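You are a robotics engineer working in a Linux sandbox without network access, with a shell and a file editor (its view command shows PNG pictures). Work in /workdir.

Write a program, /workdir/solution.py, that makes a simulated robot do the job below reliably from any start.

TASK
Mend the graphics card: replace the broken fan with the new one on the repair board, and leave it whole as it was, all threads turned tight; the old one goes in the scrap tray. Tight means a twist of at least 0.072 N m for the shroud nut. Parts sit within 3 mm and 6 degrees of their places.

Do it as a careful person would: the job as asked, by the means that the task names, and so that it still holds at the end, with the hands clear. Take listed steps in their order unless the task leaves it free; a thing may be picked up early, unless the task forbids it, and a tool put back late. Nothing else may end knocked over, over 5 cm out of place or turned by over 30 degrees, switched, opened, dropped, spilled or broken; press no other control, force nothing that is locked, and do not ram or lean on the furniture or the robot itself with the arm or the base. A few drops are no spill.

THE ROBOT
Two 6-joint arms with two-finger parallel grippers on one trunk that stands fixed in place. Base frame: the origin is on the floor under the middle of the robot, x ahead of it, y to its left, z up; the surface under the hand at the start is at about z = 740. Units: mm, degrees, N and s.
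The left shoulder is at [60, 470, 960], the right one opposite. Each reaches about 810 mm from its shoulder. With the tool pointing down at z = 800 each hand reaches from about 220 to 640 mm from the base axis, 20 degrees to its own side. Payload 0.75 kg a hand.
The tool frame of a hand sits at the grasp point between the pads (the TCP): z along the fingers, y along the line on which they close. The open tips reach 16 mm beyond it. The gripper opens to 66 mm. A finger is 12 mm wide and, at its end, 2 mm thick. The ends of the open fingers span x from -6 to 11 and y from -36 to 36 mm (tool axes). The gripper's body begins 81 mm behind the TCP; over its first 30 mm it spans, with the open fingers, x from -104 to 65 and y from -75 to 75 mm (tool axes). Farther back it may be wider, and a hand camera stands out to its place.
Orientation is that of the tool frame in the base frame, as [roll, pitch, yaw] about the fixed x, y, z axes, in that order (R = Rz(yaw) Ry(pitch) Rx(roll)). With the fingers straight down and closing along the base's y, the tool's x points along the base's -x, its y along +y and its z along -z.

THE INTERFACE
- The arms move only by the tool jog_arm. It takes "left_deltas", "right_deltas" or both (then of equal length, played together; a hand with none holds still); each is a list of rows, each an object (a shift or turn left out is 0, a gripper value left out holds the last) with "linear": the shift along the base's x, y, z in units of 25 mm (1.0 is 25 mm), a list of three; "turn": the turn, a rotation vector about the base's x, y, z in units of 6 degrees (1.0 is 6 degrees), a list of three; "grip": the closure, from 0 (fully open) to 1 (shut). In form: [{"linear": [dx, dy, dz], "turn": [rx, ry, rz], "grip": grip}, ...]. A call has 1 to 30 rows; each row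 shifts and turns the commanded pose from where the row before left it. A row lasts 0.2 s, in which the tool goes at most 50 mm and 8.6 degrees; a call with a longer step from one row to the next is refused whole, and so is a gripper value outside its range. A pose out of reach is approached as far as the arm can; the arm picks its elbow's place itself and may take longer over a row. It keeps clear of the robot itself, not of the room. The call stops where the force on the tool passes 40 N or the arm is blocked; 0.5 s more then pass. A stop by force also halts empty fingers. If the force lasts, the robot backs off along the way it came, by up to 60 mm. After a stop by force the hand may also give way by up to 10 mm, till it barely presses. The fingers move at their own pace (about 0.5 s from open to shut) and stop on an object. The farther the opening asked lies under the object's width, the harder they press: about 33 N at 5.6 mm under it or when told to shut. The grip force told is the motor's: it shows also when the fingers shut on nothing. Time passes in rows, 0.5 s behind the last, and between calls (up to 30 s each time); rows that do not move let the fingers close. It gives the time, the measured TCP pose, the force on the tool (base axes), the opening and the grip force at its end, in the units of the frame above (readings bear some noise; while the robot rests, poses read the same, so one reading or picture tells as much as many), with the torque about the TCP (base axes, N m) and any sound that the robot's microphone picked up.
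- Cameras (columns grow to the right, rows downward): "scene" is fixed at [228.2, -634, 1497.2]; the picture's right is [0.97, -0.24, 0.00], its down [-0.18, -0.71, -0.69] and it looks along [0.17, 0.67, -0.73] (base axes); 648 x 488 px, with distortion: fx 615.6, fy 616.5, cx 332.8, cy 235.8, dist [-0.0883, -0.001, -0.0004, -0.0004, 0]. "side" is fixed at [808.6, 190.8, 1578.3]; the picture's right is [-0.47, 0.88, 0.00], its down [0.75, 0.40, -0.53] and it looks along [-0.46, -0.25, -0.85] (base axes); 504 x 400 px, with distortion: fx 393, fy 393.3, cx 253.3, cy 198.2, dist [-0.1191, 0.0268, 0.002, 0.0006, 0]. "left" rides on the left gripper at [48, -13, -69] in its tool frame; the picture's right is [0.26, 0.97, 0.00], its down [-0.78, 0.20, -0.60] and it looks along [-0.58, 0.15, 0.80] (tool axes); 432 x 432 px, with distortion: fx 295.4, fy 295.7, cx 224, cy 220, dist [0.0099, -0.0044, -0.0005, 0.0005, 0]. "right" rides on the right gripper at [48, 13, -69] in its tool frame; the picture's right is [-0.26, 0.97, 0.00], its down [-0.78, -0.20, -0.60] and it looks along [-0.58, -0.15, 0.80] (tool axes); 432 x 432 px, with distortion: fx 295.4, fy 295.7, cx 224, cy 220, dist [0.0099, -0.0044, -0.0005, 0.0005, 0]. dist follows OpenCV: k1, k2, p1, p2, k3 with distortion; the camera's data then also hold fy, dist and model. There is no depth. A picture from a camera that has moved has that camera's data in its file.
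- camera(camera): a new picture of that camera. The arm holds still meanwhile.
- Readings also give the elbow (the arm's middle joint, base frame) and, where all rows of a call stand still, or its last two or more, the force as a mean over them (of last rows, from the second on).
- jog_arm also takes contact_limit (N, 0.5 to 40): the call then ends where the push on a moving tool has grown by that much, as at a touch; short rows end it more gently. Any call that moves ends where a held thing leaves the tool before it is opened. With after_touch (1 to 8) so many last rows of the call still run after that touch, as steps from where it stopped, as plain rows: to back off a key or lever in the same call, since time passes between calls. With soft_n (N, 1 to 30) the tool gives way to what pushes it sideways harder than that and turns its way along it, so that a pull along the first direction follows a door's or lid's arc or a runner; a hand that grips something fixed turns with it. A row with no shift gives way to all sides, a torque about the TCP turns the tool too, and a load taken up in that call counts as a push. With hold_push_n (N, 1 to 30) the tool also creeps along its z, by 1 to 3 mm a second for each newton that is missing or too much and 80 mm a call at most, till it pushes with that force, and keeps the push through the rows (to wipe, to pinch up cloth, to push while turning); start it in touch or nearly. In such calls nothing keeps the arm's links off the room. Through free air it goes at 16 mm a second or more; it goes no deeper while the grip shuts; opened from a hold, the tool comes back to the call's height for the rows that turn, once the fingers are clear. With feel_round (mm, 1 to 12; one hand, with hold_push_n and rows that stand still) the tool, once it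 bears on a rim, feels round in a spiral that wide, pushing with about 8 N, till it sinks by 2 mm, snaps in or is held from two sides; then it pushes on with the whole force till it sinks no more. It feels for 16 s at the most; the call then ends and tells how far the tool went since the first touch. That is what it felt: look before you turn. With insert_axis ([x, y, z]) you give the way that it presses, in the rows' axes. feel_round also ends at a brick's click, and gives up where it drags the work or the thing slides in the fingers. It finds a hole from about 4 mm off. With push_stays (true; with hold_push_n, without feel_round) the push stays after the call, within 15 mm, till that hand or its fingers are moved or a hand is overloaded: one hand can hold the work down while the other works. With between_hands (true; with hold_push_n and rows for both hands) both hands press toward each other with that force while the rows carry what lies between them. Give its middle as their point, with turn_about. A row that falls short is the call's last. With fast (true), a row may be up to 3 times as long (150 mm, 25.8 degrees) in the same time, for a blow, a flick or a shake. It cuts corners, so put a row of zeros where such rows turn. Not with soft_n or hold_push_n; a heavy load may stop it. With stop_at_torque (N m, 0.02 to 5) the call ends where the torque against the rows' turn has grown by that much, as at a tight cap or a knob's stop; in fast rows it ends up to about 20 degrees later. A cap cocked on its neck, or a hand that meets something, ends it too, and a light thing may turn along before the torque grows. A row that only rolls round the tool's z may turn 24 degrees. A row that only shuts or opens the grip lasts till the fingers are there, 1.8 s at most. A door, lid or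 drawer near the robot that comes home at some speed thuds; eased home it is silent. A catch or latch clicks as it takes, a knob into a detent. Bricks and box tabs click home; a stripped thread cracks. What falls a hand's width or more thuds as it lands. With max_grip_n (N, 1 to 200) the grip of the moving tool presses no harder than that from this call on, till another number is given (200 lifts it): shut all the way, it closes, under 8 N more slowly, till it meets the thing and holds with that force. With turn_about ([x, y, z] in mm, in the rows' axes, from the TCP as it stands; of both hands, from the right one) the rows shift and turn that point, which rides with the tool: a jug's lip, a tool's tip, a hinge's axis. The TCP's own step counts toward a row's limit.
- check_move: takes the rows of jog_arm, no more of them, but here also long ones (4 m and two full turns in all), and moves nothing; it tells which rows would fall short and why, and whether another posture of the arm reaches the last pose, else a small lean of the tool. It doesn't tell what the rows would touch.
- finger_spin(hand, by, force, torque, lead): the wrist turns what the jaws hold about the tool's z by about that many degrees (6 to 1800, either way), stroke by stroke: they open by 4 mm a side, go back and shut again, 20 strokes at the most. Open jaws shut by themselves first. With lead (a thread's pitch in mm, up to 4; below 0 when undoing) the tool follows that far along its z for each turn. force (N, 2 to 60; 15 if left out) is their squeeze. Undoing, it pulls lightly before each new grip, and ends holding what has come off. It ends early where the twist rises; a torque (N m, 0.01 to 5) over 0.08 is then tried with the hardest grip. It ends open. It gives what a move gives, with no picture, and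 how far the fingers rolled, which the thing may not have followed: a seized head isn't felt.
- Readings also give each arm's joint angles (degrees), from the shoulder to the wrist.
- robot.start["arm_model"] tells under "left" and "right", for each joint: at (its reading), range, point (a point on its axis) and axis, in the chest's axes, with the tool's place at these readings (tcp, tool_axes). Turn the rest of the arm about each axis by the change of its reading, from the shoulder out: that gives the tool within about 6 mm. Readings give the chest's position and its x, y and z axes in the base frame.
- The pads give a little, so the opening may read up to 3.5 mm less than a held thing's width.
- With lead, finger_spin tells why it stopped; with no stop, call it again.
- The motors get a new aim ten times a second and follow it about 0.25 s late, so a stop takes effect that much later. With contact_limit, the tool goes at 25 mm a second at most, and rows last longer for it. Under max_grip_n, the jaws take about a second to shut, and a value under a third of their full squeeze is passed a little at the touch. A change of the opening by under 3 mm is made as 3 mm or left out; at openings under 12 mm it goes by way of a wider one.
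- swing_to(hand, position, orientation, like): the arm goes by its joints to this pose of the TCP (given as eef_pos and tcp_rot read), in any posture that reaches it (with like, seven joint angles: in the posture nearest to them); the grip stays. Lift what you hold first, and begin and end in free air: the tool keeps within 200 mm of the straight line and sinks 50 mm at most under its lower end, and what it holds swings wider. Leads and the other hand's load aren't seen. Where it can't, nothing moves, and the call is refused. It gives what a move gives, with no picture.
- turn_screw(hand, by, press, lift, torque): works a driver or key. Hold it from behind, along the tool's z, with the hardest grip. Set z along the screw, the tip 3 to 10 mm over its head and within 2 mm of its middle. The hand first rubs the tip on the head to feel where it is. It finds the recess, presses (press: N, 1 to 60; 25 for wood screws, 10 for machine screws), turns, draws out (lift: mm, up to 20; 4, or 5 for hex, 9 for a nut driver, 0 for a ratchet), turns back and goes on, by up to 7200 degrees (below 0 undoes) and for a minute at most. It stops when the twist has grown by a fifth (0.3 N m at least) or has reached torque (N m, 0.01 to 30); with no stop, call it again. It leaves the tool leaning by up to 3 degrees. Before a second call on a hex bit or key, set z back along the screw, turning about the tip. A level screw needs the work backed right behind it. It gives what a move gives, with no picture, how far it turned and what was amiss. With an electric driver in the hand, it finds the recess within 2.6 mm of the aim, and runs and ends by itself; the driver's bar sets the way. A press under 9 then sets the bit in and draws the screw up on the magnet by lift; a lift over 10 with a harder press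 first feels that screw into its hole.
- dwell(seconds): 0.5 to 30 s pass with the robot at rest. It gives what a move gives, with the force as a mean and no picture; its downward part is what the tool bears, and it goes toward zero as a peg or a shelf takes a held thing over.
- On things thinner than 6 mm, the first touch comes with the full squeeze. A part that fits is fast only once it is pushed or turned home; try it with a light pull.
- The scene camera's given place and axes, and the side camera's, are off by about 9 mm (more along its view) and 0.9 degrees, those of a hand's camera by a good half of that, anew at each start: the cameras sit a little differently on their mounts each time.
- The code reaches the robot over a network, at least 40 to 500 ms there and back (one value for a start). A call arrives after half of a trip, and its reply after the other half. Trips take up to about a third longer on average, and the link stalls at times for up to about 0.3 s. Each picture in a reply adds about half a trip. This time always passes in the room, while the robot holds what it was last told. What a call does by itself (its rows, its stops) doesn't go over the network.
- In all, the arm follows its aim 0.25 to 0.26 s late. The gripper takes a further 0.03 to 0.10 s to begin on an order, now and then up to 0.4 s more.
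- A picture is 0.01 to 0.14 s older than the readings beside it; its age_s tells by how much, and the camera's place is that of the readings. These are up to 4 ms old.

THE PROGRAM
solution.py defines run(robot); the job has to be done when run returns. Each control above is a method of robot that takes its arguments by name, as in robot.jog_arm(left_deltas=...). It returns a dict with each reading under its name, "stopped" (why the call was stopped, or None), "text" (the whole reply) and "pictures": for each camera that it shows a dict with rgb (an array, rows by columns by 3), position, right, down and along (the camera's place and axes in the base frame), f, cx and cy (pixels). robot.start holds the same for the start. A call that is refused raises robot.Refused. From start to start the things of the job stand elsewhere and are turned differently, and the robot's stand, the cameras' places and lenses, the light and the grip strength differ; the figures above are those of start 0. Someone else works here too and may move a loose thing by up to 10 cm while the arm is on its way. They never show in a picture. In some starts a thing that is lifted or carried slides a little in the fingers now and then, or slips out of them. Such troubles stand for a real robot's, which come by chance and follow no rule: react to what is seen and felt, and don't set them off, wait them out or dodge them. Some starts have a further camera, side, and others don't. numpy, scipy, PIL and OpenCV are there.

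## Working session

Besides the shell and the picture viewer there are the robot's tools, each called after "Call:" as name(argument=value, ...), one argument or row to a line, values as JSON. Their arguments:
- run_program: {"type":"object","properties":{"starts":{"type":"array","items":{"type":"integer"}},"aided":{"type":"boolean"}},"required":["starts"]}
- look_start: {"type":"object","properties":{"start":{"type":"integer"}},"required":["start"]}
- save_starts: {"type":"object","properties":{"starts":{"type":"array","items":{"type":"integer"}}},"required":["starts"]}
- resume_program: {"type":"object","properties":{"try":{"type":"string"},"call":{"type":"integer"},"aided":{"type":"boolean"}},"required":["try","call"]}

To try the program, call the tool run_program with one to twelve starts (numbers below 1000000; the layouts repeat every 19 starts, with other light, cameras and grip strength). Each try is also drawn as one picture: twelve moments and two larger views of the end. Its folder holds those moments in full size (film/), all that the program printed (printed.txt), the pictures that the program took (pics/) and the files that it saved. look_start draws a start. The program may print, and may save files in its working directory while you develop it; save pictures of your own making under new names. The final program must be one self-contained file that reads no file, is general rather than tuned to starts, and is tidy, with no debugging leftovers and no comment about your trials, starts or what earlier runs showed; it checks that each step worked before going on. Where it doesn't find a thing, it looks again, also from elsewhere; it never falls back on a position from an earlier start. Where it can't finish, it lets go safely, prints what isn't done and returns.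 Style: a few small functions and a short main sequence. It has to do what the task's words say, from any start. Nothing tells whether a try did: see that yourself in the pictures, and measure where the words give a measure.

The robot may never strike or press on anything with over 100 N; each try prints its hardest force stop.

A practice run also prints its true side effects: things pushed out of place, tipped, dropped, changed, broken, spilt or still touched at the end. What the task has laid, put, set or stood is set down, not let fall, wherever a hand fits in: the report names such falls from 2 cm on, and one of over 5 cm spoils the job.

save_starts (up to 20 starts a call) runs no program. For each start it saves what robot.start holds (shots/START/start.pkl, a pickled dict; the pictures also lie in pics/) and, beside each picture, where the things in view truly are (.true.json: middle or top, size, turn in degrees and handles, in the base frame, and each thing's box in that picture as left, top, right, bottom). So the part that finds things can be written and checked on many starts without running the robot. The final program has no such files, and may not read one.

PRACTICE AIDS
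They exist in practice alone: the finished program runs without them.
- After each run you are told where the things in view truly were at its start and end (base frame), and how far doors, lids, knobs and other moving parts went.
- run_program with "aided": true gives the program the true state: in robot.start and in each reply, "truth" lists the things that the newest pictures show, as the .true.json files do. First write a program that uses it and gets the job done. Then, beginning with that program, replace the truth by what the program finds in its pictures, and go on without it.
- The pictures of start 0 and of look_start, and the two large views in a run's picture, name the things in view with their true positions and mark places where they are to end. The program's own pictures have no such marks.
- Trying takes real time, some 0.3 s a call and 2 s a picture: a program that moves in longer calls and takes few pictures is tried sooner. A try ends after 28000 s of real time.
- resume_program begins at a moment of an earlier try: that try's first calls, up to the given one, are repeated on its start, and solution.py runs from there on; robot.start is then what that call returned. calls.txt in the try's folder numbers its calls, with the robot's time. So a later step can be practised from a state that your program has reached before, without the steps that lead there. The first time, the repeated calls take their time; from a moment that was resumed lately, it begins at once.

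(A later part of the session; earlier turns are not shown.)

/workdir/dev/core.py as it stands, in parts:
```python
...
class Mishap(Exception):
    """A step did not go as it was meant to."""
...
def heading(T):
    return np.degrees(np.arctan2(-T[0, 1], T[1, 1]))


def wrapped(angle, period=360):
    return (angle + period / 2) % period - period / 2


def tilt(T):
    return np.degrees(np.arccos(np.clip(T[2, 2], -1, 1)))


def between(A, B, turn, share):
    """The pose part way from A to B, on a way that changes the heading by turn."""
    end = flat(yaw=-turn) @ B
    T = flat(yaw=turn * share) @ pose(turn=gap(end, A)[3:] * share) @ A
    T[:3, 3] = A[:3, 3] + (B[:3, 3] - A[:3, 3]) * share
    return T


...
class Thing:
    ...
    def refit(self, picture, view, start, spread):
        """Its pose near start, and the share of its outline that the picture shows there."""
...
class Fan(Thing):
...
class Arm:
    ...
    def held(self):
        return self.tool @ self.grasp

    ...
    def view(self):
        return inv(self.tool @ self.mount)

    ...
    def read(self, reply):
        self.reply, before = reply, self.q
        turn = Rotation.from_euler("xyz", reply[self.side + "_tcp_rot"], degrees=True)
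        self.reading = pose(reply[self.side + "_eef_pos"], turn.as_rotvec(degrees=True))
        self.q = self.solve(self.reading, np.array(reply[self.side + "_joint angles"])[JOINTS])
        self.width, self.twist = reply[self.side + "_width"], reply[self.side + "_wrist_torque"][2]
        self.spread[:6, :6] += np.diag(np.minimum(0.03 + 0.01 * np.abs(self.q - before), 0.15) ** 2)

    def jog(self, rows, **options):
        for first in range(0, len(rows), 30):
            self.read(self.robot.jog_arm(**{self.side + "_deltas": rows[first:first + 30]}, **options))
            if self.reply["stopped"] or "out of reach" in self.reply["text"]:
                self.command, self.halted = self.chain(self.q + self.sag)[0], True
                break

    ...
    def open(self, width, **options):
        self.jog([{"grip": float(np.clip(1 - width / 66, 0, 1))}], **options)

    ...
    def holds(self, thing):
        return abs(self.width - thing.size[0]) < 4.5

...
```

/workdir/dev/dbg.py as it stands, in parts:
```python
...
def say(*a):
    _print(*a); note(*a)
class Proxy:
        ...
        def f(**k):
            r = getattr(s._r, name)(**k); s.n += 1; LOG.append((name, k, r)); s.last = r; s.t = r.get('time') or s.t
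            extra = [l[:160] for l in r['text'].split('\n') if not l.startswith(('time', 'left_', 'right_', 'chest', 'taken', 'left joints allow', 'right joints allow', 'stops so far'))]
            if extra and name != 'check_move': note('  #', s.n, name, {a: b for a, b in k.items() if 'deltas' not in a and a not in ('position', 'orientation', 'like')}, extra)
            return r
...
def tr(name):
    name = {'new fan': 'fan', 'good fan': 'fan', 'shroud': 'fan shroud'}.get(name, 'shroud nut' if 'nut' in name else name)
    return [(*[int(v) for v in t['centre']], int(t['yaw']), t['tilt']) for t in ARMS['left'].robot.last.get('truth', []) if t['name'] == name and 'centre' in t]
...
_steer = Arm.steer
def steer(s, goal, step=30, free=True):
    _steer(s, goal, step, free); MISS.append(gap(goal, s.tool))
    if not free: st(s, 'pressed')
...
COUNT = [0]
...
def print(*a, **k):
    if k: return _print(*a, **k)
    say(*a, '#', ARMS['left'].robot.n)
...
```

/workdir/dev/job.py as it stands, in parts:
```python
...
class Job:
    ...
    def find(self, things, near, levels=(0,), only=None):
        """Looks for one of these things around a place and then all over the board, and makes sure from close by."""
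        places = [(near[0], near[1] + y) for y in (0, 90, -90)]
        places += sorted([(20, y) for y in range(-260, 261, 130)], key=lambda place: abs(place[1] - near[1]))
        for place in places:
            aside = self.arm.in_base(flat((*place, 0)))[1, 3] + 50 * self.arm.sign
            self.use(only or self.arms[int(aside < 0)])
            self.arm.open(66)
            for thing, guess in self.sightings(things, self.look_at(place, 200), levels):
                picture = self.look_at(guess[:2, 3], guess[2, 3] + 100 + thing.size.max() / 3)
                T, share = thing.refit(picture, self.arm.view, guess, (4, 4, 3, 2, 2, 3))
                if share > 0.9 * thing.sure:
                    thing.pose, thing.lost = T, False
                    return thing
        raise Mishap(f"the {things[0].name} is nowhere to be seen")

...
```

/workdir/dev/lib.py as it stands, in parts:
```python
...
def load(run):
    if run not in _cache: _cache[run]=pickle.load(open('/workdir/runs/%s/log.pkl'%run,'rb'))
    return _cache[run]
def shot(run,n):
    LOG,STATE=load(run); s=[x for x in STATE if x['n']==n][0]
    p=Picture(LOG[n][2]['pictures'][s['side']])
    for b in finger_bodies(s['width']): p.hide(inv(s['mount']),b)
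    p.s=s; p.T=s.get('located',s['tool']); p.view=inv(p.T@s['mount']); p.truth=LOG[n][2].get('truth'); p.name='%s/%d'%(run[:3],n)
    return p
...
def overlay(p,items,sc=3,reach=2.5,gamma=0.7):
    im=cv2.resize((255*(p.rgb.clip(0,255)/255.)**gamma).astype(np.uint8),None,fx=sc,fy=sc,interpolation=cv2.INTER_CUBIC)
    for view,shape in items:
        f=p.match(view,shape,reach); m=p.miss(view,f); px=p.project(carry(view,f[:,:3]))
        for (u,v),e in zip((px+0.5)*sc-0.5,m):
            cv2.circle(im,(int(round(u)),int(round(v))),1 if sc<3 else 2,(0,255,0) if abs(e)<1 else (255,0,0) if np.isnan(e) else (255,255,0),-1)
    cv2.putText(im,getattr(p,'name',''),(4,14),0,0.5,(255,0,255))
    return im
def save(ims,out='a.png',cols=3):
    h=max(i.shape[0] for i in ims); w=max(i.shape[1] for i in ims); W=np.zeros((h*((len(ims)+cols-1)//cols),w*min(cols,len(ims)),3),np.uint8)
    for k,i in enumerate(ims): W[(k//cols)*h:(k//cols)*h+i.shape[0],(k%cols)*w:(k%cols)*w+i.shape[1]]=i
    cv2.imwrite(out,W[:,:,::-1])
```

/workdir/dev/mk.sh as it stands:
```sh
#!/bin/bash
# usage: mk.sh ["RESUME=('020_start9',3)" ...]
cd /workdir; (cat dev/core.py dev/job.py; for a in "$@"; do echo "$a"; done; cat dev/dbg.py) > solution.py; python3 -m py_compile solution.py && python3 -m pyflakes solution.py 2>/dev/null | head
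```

```bash
cd /workdir && awk '/STEP 7/,/STEP 8/' runs/045_start252/log.txt | cut -c1-230 | head -50; cat dev/lib.py | head -40
```

```text
STEP 7 install shroud # 349 t 603.9 cpu 62
  choose shroud 16 ('left', 0, 0, 0, 'cramped', np.int64(0))
  choose shroud 32 ('left', 0, 0, 0, 'cramped', np.int64(0))
  locate left # 352 False 29 0.85 1 jump [0. 0. 0. 0. 0. 0.]
  refit shroud # 352 1.00 by [-0.07  0.72 -0.66 -0.26  0.09  0.3 ] at [95.52 79.81 -0.56] [(489, 100, 754, -90, 0)]
  locate left # 355 False 13 1.00 1 jump [0. 0. 0. 0. 0. 0.]
  refit shroud # 355 0.02 by [ 0.37  0.76 -0.44  0.16  0.    0.08] at [95.89 80.57 -1.01] [(463, 47, 754, -90, 0)]
the shroud is not where it was # 355
  refit shroud # 361 1.00 by [ 0.27 -1.02 -0.46 -0.03  0.42  0.08] at [69.27 26.98 -0.46] [(463, 47, 754, -90, 0)]
  refit shroud # 361 0.45 by [ 1.46 -1.55 -0.06  0.36  0.19  2.15] at [ 69.41 -34.61  -0.06] [(463, 47, 754, -90, 0)]
  refit shroud # 361 0.46 by [ 0.26 -2.14 -0.66 -0.48 -0.11  0.11] at [69.26 88.86 -0.66] [(463, 47, 754, -90, 0)]
  refit shroud # 361 0.72 by [-0.79 -0.85  1.86 -0.69 -0.13  1.13] at [  31.2  -237.85    1.86] [(463, 47, 754, -90, 0)]
  refit shroud # 361 0.56 by [ 1.56  0.77 -1.39  1.12 -0.21  0.34] at [  83.56 -195.23   26.61] [(463, 47, 754, -90, 0)]
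  refit shroud # 363 1.00 by [ 0.08 -0.08 -0.34 -0.35  0.05 -0.04] at [69.34 26.9  -0.8 ] [(463, 47, 754, -90, 0)]
  choose shroud 16 ('left', 0, 0, 4, 'cramped', np.int64(3))
  choose shroud 32 ('left', 0, 0, 4, 'cramped', np.int64(3))
  locate left # 366 True 107 0.84 1 jump [ 0.45 -0.3  -0.86 -0.06 -0.09  0.12]
  refit shroud # 366 1.00 by [ 0.65 -0.02  0.16  0.12 -0.04  0.15] at [70.   26.88 -0.64] [(463, 47, 754, -90, 0)]
  locate left # 368 True 56 0.88 1 jump [ 0.04  0.08  0.63 -0.04 -0.05  0.07]
  refit shroud # 368 1.00 by [ 0.06 -0.18  0.13 -0.12 -0.2  -0.02] at [70.06 26.7  -0.51] [(463, 47, 754, -90, 0)]
  HELD [70.15 24.66 19.02] (1, 5) [-3.79 -2.17 -1.83] [-3.98 -1.87 -1.16] [-3.78 -1.87 -1.04] [-3.97 -2.18 -1.29]
the left arm was held up # 372
  choose shroud 16 ('left', 0, 0, 4, 'cramped', np.int64(3))
  choose shroud 32 ('left', 0, 0, 4, 'cramped', np.int64(3))
  locate left # 378 True 82 0.58 7 jump [ 0.54 -0.78  0.81 -0.1  -0.1  -0.09]
  refit shroud # 378 1.00 by [ 1.78 -0.62 -1.01  0.12  0.    0.2 ] at [71.84 26.08 -1.53] [(464, 47, 754, -90, 0)]
  locate left # 380 False 27 0.57 7 jump [0. 0. 0. 0. 0. 0.]
  refit shroud # 380 1.00 by [-0.19 -0.36  1.43 -0.22 -0.13 -0.08] at [71.66 25.73 -0.1 ] [(464, 47, 754, -90, 0)]
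  go left [71.71 23.72 19.44] (1, 5) calls 14 miss [-2.42 -1.56 -0.74  0.21  0.22 -0.03] # 394
  locate left # 395 False 16 0.64 1 jump [0. 0. 0. 0. 0. 0.]
  refit shroud # 395 0.99 by [-0.24  0.49  0.25 -0.05 -0.12  0.05] at [71.42 26.22  0.14] [(464, 47, 754, -90, 0)]
  held  shroud # 398 0.98 by [ 0.17 -0.3   0.26 -0.03 -0.51  0.52] [(468, 47, 755, -89, 1)]
  tips shroud 2.1 sank [ 1.19  0.62 -0.95]
  held  shroud # 401 1.00 by [-0.12  0.2   0.16  0.05  0.08  0.06] [(469, 48, 800, -89, 1)]
  locate left # 401 False 13 0.52 7 jump [0. 0. 0. 0. 0. 0.]
  held  shroud # 408 1.00 by [ 0.06 -0.14 -0.09  0.03  0.05  0.01] [(393, 21, 824, -90, 1)]
  locate left # 408 True 94 0.57 7 jump [ 0.66 -0.4  -1.07  0.31  0.01 -0.41]
  held  shroud # 410 1.00 by [ 0.   -0.07 -0.01 -0.02 -0.14 -0.  ] [(393, 22, 797, -90, 0)]
  locate left # 410 True 94 0.58 7 jump [ 0.09 -0.61  0.04  0.08  0.05 -0.25]
pressed left # 415 load [ 0.96 -0.6  27.   -0.4  -0.34 -0.11] roll 41.1 w 57.4 z 795.8 F [-5.4, 6.9, 10.4] 0.0 [(393, 22, 782, -90, 0)]
  held  shroud # 417 0.99 by [-0.02  0.12  0.18  0.2   0.06 -0.05] [(393, 22, 783, -90, 0)]
  locate left # 417 True 45 0.57 7 jump [ 0.06  0.14 -0.19  0.06  0.03 -0.04]
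  locate left # 421 True 127 0.98 1 jump [-0.37  0.56  0.01 -0.01 -0.03  0.05]
  refit shroud # 421 0.98 by [-0.03  0.04  0.07  0.04  0.32 -0.  ] at [ 1.05 -0.38 27.15] [(393, 22, 783, -90, 0)]
STEP 8 fasten left nut # 423 t 735.9 cpu 93
import pickle, sys, os
exec(open('/workdir/dev/core.py').read())
np.set_printoptions(precision=2, suppress=True, linewidth=200)
_cache={}
def load(run):
    if run not in _cache: _cache[run]=pickle.load(open('/workdir/runs/%s/log.pkl'%run,'rb'))
    return _cache[run]
def shot(run,n):
    LOG,STATE=load(run); s=[x for x in STATE if x['n']==n][0]
    p=Picture(LOG[n][2]['pictures'][s['side']])
    for b in finger_bodies(s['width']): p.hide(inv(s['mount']),b)
    p.s=s; p.T=s.get('located',s['tool']); p.view=inv(p.T@s['mount']); p.truth=LOG[n][2].get('truth'); p.name='%s/%d'%(run[:3],n)
    return p
def rect(p,view,z,x0,x1,y0,y1,sc=8,grid=10):
    xs=np.arange(x0,x1,1/sc); ys=np.arange(y1,y0,-1/sc); X,Y=np.meshgrid(xs,ys)
    px=p.project(carry(view,np.c_[X.ravel(),Y.ravel(),np.full(X.size,z)])).astype(np.float32).reshape(*X.shape,2)
    im=cv2.remap(p.rgb,px[...,0],px[...,1],cv2.INTER_CUBIC); im=(255*(im.clip(0,255)/255.)**0.7).astype(np.uint8); o=im.copy()
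    if grid:
        for x in range(int(np.ceil(x0/grid))*grid,int(x1),grid):
            cv2.line(o,(int((x-x0)*sc),0),(int((x-x0)*sc),o.shape[0]),(255,0,255),1); cv2.putText(im,str(x),(int((x-x0)*sc)+2,12),0,0.4,(255,0,255))
        for y in range(int(np.ceil(y0/grid))*grid,int(y1),grid):
            cv2.line(o,(0,int((y1-y)*sc)),(o.shape[1],int((y1-y)*sc)),(255,0,255),1); cv2.putText(im,str(y),(2,int((y1-y)*sc)-2),0,0.4,(255,0,255))
    return cv2.addWeighted(im,0.65,o,0.35,0)
def overlay(p,items,sc=3,reach=2.5,gamma=0.7):
    im=cv2.resize((255*(p.rgb.clip(0,255)/255.)**gamma).astype(np.uint8),None,fx=sc,fy=sc,interpolation=cv2.INTER_CUBIC)
    for view,shape in items:
        f=p.match(view,shape,reach); m=p.miss(view,f); px=p.project(carry(view,f[:,:3]))
        for (u,v),e in zip((px+0.5)*sc-0.5,m):
            cv2.circle(im,(int(round(u)),int(round(v))),1 if sc<3 else 2,(0,255,0) if abs(e)<1 else (255,0,0) if np.isnan(e) else (255,255,0),-1)
    cv2.putText(im,getattr(p,'name',''),(4,14),0,0.5,(255,0,255))
    return im
def save(ims,out='a.png',cols=3):
    h=max(i.shape[0] for i in ims); w=max(i.shape[1] for i in ims); W=np.zeros((h*((len(ims)+cols-1)//cols),w*min(cols,len(ims)),3),np.uint8)
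    for k,i in enumerate(ims): W[(k//cols)*h:(k//cols)*h+i.shape[0],(k%cols)*w:(k%cols)*w+i.shape[1]]=i
    cv2.imwrite(out,W[:,:,::-1])
```

```bash
cd /workdir && grep -H "choose.* 32 " runs/0[34]*/log.txt | grep -E "int64\([123]\)|'cramped', [123]" | cut -c1-140; cat > dev/t61.py <<'E'
exec(open('/workdir/dev/lib.py').read())
import time
LOG,STATE=load('045_start251')
fan=Fan('new fan'); ims=[]
for n,prev in ((365,363),(373,371),(378,376),(400,398),(411,409),(433,431),(444,442),(466,464),(479,477),(503,501)):
    p=shot('045_start251',n); q=shot('045_start251',prev)
    best=max(q.s['fits'],key=lambda f:f[2]); guess=inv(q.view)@best[1]
    out=[]
    for sp in ((4,4,3,2,2,3),(4,4,5,6,6,3),(5,5,6,10,10,4)):
        T,share=fan.refit(p,p.view,guess,sp); out.append('%.2f %s %.1f'%(share,T[:3,3],tilt(T)))
    print(n,'%.2f'%best[2],*out,sep=' | ')
    if len(ims)<2: ims.append(overlay(p,[(p.view@T,fan.shape)])[100:700,350:950])
save(ims,'/workdir/a.png',2)
E
python3 dev/t61.py
```

```text
runs/030_start11/log.txt:  choose toppled nut 32 ('left', 90, 0, 12, 'cramped', np.int64(3))
runs/033_start115/log.txt:  choose toppled nut 32 ('right', 0, -5, 16, 'cramped', np.int64(1))
runs/033_start115/log.txt:  choose toppled nut 32 ('right', 0, -5, 16, 'cramped', np.int64(2))
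runs/033_start115/log.txt:  choose toppled nut 32 ('right', 0, -5, 16, 'cramped', np.int64(2))
runs/033_start115/log.txt:  choose toppled nut 32 ('right', 0, -5, 16, 'cramped', np.int64(1))
runs/037_start209/log.txt:  choose shroud 32 ('right', 0, 10, 8, 'cramped', np.int64(2))
runs/038_start212/log.txt:  choose shroud 32 ('right', 0, 10, 8, 'cramped', np.int64(2))
runs/039_start114/log.txt:  choose shroud 32 ('right', 0, 10, 8, 'cramped', np.int64(2))
runs/039_start117/log.txt:  choose shroud 32 ('right', 0, 10, 8, 'cramped', np.int64(2))
runs/043_start228/log.txt:  choose shroud 32 ('right', 0, 10, 8, 'cramped', np.int64(2))
runs/045_start247/log.txt:  choose shroud 32 ('right', 0, 10, 8, 'cramped', np.int64(2))
runs/045_start250/log.txt:  choose shroud 32 ('right', 0, 10, 8, 'cramped', np.int64(2))
runs/045_start252/log.txt:  choose shroud 32 ('left', 0, 0, 4, 'cramped', np.int64(3))
runs/045_start252/log.txt:  choose shroud 32 ('left', 0, 0, 4, 'cramped', np.int64(3))
365 | 0.72 | 0.60 [-1.81 39.47 27.39] 8.0 | 0.65 [-1.87 40.28 29.32] 9.9 | 0.66 [-1.75 40.84 30.55] 10.9
373 | 0.58 | 0.52 [-0.74 38.44 29.54] 4.0 | 0.65 [-0.54 39.78 30.41] 10.1 | 0.61 [-0.58 39.96 30.71] 10.7
378 | 0.82 | 0.60 [-0.99 39.25 28.29] 7.9 | 0.60 [-1.   39.82 29.22] 9.8 | 0.61 [-0.93 40.64 31.15] 11.0
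400 | 0.74 | 0.60 [-2.52 40.09 28.09] 7.8 | 0.61 [-2.56 40.9  29.64] 10.0 | 0.62 [-2.52 41.19 30.2 ] 10.6
411 | 0.81 | 0.64 [-1.6  39.85 28.18] 9.0 | 0.64 [-1.63 40.29 29.17] 10.1 | 0.66 [-1.45 40.69 30.29] 11.0
433 | 0.74 | 0.62 [-1.98 40.   28.45] 7.9 | 0.62 [-2.13 40.61 29.11] 10.2 | 0.66 [-2.02 40.9  29.83] 10.9
444 | 0.85 | 0.58 [-1.69 39.22 28.11] 8.0 | 0.59 [-1.51 39.93 29.67] 9.5 | 0.60 [-1.5  40.16 30.14] 9.9
466 | 0.74 | 0.57 [-2.27 39.93 28.08] 7.4 | 0.67 [-2.56 40.57 28.9 ] 9.8 | 0.67 [-2.59 40.8  29.35] 10.3
479 | 0.78 | 0.56 [-1.78 39.91 29.14] 7.2 | 0.61 [-1.72 40.9  30.66] 9.9 | 0.63 [-1.85 41.19 31.22] 10.5
503 | 0.74 | 0.56 [-1.37 39.48 27.11] 7.8 | 0.62 [-1.99 40.97 30.54] 10.9 | 0.61 [-2.02 41.11 30.85] 11.2
```

View /workdir/a.png

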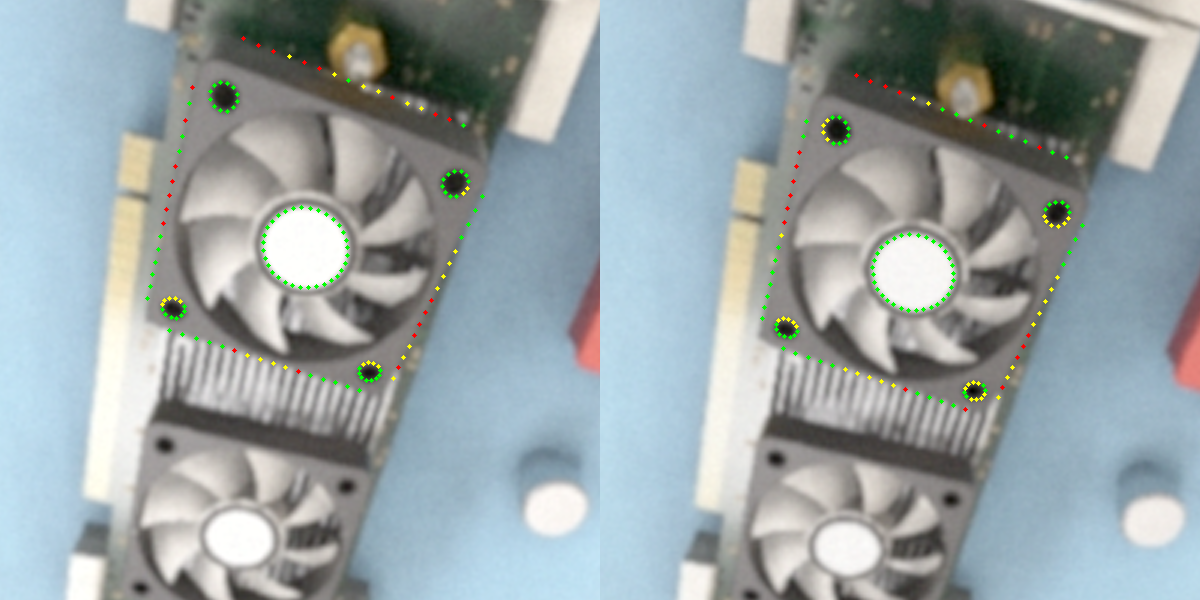

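```bash
cd /workdir && python3 - <<'E'
s=open('dev/job.py').read()
old='''                T, share = thing.refit(picture, self.arm.view, guess, (4, 4, 3, 2, 2, 3))
                if share > 0.9 * thing.sure:
'''
new='''                perched = guess[2, 3] > 15   # on the card a thing may lie askew, and a fan hardly stands out
                spread = (4, 4, 5, 7, 7, 3) if perched else (4, 4, 3, 2, 2, 3)
                T, share = thing.refit(picture, self.arm.view, guess, spread)
                if share > (0.78 if perched and thing in self.fans else 0.9) * thing.sure:
'''
assert old in s; s=s.replace(old,new)
open('dev/job.py','w').write(s)
s=open('dev/dbg.py').read()
old='''def steer(s, goal, step=30, free=True):
'''
new='''DROP = globals().get('DROP', 0); RNG = []
def steer(s, goal, step=30, free=True):
    if DROP and s.load and free and s.holds(s.load) and 'toppled' not in s.load.name:
        if not RNG: RNG.append(np.random.default_rng(int(abs(s.robot.start['left_eef_pos'][0] * 1000 + s.robot.start['right_eef_pos'][1] * 10)) + globals().get('SEED', 0)))
        if RNG[0].random() < DROP.get(s.load.name.split()[-1], 0) and s.load.name + str(COUNT[0]) not in RNG:
            RNG.append(s.load.name + str(COUNT[0]))
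            _steer(s, between(s.tool, goal, wrapped(heading(goal) - heading(s.tool)), RNG[0].random()), step, free)
            at = s.held[:3, 3]; s.open(min(66, s.width + 9)); s.jog([{}, {}]); s.robot.camera(camera=s.side)
            say('DROPPED', s.load.name, 'at', at, tr(s.load.name), '#', s.robot.n)
            s.width = 66 if s.holds(s.load) else s.width
            raise Mishap('dropped')
'''
assert old in s; s=s.replace(old,new)
open('dev/dbg.py','w').write(s)
E
dev/mk.sh "RESUME=('045_start251',6)" "STOP=8"; grep -n "STEP" runs/045_start251/log.txt
```

```text
1:STEP 0 prepare # 0 t 0 cpu 1
2:STEP 1 survey # 10 t 10.8 cpu 2
20:STEP 2 take_off left nut # 48 t 80.4 cpu 38
52:STEP 3 take_off right nut # 144 t 220.2 cpu 42
81:STEP 4 take_off shroud # 244 t 368.4 cpu 45
101:STEP 5 scrap broken fan # 273 t 401.7 cpu 46
145:STEP 6 install new fan # 334 t 476.8 cpu 52
211:STEP 7 recover # 524 t 1171.2 cpu 577
215:STEP 8 withdraw # 527 t 1184.4 cpu 577
```

Call:
resume_program(
  try="045_start251",
  call=334,
  aided=true,
)

```text
start 251: the program ran to its end; ended at 628 s after 109 calls; force stops 0; side effects: none; picture: runs/046_start251/film.png
truly, at the start (base frame, mm): fan shroud middle [393.0, 72.0, 783.0], turned -90.0 degrees; fan middle [391.0, 295.0, 754.0], turned 53.0 degrees; fan middle [393.0, 41.0, 780.0], turned -90.0 degrees; shroud nut middle [393.0, 141.0, 799.0], turned -90.0 degrees; shroud nut middle [393.0, 3.0, 799.0], turned -90.0 degrees; broken fan middle [393.0, 103.0, 780.0], turned -90.0 degrees; scrap tray top [453.0, -163.0, 752.0], turned -90.0 degrees; graphics card middle [389.0, 73.0, 777.0], turned -90.0 degrees; repair board middle [413.0, 72.0, 752.0], turned -90.0 degrees; scrap tray middle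 [453.0, -163.0, 760.0], turned -90.0 degrees; graphics card leaflet middle [729.0, -24.0, 873.0], turned -79.0 degrees
truly, at the end (base frame, mm): fan shroud middle [394.0, 72.0, 783.0], turned -90.0 degrees; fan middle [394.0, 103.0, 780.0], turned 90.0 degrees; fan middle [394.0, 41.0, 780.0], turned -90.0 degrees; shroud nut middle [393.0, 198.0, 758.0], turned 167.0 degrees; shroud nut middle [467.0, 57.0, 758.0], turned -170.0 degrees; broken fan middle [456.0, -161.0, 758.0], turned -90.0 degrees; scrap tray top [453.0, -163.0, 752.0], turned -90.0 degrees; graphics card middle [390.0, 73.0, 777.0], turned -90.0 degrees; repair board middle [413.0, 72.0, 752.0], turned -90.0 degrees; scrap tray middle [453.0, -163.0, 760.0], turned -90.0 degrees; graphics card leaflet middle [729.0, -24.0, 873.0], turned -79.0 degrees
the new fan left the fingers # 365
```

```bash
cd /workdir && awk '/STEP 6/,/STEP 7/' runs/046_start251/log.txt | cut -c1-230 | sed -n 10,60p; dev/mk.sh "DROP={'nut':0.04,'fan':0.08,'shroud':0.05}"
```

```text
  held  new fan # 346 0.75 by [ 0.03  0.79 -0.17 -0.23  0.17 -0.22] [(392, 295, 754, 52, 0), (393, 42, 780, -90, 0)]
  tips new fan 2.7 sank [ 0.06  0.43 -0.17]
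  held  new fan # 349 0.83 by [ 0.01 -0.03 -0.05 -0.04  0.09  0.05] [(392, 295, 790, 52, 1), (393, 42, 780, -90, 0)]
  locate left # 349 True 86 0.91 1 jump [ 0.31 -0.08 -0.09  0.04  0.04  0.05]
  held  new fan # 353 0.78 by [ 0.03 -0.26 -8.84 -0.34 -0.18  0.27] [(393, 103, 808, 90, 1), (393, 42, 780, -90, 0)]
  locate left # 353 True 112 0.72 1 jump [ 0.55  0.49  0.65 -0.15 -0.17  0.23]
  held  new fan # 355 0.65 by [-0.03  0.03  0.12  0.11 -0.02  0.22] [(393, 103, 790, 90, 1), (393, 42, 780, -90, 0)]
  locate left # 355 True 157 0.78 1 jump [-0.58  0.15  0.15 -0.03 -0.02 -0.05]
  # 360 jog_arm {} ['stopped in row 5 (left hand): the held thing left the tool; the commanded pose is now the measured one']
pressed left # 360 load [-6.38 28.85 28.66  0.4   0.75 -0.22] roll 43.1 w 32.4 z 805.2 F [-2.3, 0.5, 3.7] 0.01 [(395, 102, 782, 90, 5), (395, 41, 780, -90, 1)]
  held  new fan # 362 0.27 by [ 0.78 -8.05  2.58  9.99  0.33  0.38] [(395, 102, 782, 90, 5), (395, 41, 780, -90, 1)]
  locate left # 362 True 85 0.60 1 jump [-1.57  0.69 -0.24  0.06  0.06  0.01]
the new fan left the fingers # 365
rolled left # 369 tool [-0.84 29.05 98.1 ] roll 43.4 w 14.0 z 847.3 F [0.9, -0.2, -4.3] -0.01 [(393, 198, 758, 167, 0), (467, 57, 758, -170, 0)]
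  refit new fan # 372 0.62 by [-0.35  0.76 -0.87  0.04  0.15  0.97] at [ 0.65 30.76 25.13] [(394, 102, 780, 91, 0), (394, 41, 780, -90, 0)]
  refit new fan # 374 0.72 by [-0.26  0.08  2.66 -1.36 -1.39  0.34] at [ 0.39 30.83 27.79] [(394, 102, 780, 91, 0), (394, 41, 780, -90, 0)]
  choose new fan 16 ('left', 0, 0, 0, 'cramped', np.int64(0))
  choose new fan 32 ('left', 0, 0, 0, 'cramped', np.int64(0))
  locate left # 377 True 182 0.76 1 jump [ 0.7  -0.71 -0.29 -0.08 -0.2  -0.15]
  refit new fan # 377 0.70 by [-0.26 -0.57 -0.95 -0.11 -0.02 -0.51] at [ 0.17 30.24 26.85] [(394, 102, 780, 91, 0), (394, 41, 780, -90, 0)]
  locate left # 379 True 243 0.64 1 jump [ 0.06  0.05 -0.32  0.03 -0.06 -0.02]
  refit new fan # 379 0.71 by [-0.   -0.24 -1.23  0.35  0.38 -0.25] at [ 0.2  29.96 25.63] [(394, 102, 780, 91, 0), (394, 41, 780, -90, 0)]
  locate left # 381 True 258 0.70 1 jump [ 0.56  0.15  0.49 -0.05 -0.06  0.03]
  refit new fan # 381 0.67 by [-0.08  0.15  0.04  0.42  0.5   0.19] at [ 0.12 30.11 25.66] [(394, 102, 780, 91, 0), (394, 41, 780, -90, 0)]
  held  new fan # 384 0.63 by [-0.1  -0.21  0.14  0.07  0.48 -0.25] [(394, 102, 780, 91, 0), (394, 41, 780, -90, 0)]
  tips new fan 2.3 sank [-0.23 -0.2  -0.22]
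  held  new fan # 387 0.73 by [ 0.07  0.03 -0.27  0.25  0.16 -0.02] [(393, 105, 817, 91, 1), (394, 41, 780, -90, 0)]
  locate left # 387 True 85 0.70 1 jump [-0.72  0.18  0.1   0.    0.04  0.02]
  held  new fan # 389 0.72 by [-0.   -0.08 -0.12  0.01 -0.12  0.14] [(395, 102, 818, 90, 0), (394, 41, 780, -90, 0)]
  locate left # 389 True 85 0.71 1 jump [ 0.18 -0.01 -0.12 -0.01 -0.01  0.01]
  held  new fan # 391 0.67 by [-0.01  0.02  0.4  -0.28 -0.04  0.18] [(394, 102, 791, 90, 0), (394, 41, 780, -90, 0)]
  locate left # 391 True 143 0.73 1 jump [-0.08  0.58  0.    0.   -0.04 -0.  ]
pressed left # 399 load [-0.55 31.25 25.52 -0.06 -0.09 -0.16] roll 43.7 w 49.2 z 793.8 F [-5.9, 7.4, 16.4] -0.09 [(393, 103, 780, 90, 0), (394, 41, 780, -90, 0)]
  held  new fan # 401 0.67 by [-0.02 -0.06  0.17 -0.48 -0.11 -0.25] [(394, 103, 780, 90, 0), (394, 41, 780, -90, 0)]
  locate left # 401 True 159 0.75 1 jump [ 0.09  0.06  0.42 -0.02 -0.07 -0.03]
  locate left # 405 True 287 0.73 1 jump [-0.27 -0.28 -0.04  0.02 -0.   -0.08]
  refit new fan # 405 0.67 by [-0.06  0.05  0.09  0.53  0.31 -0.02] at [-0.42 31.2  26.11] [(394, 103, 780, 90, 0), (394, 41, 780, -90, 0)]
STEP 7 install shroud # 407 t 586.8 cpu 32
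```

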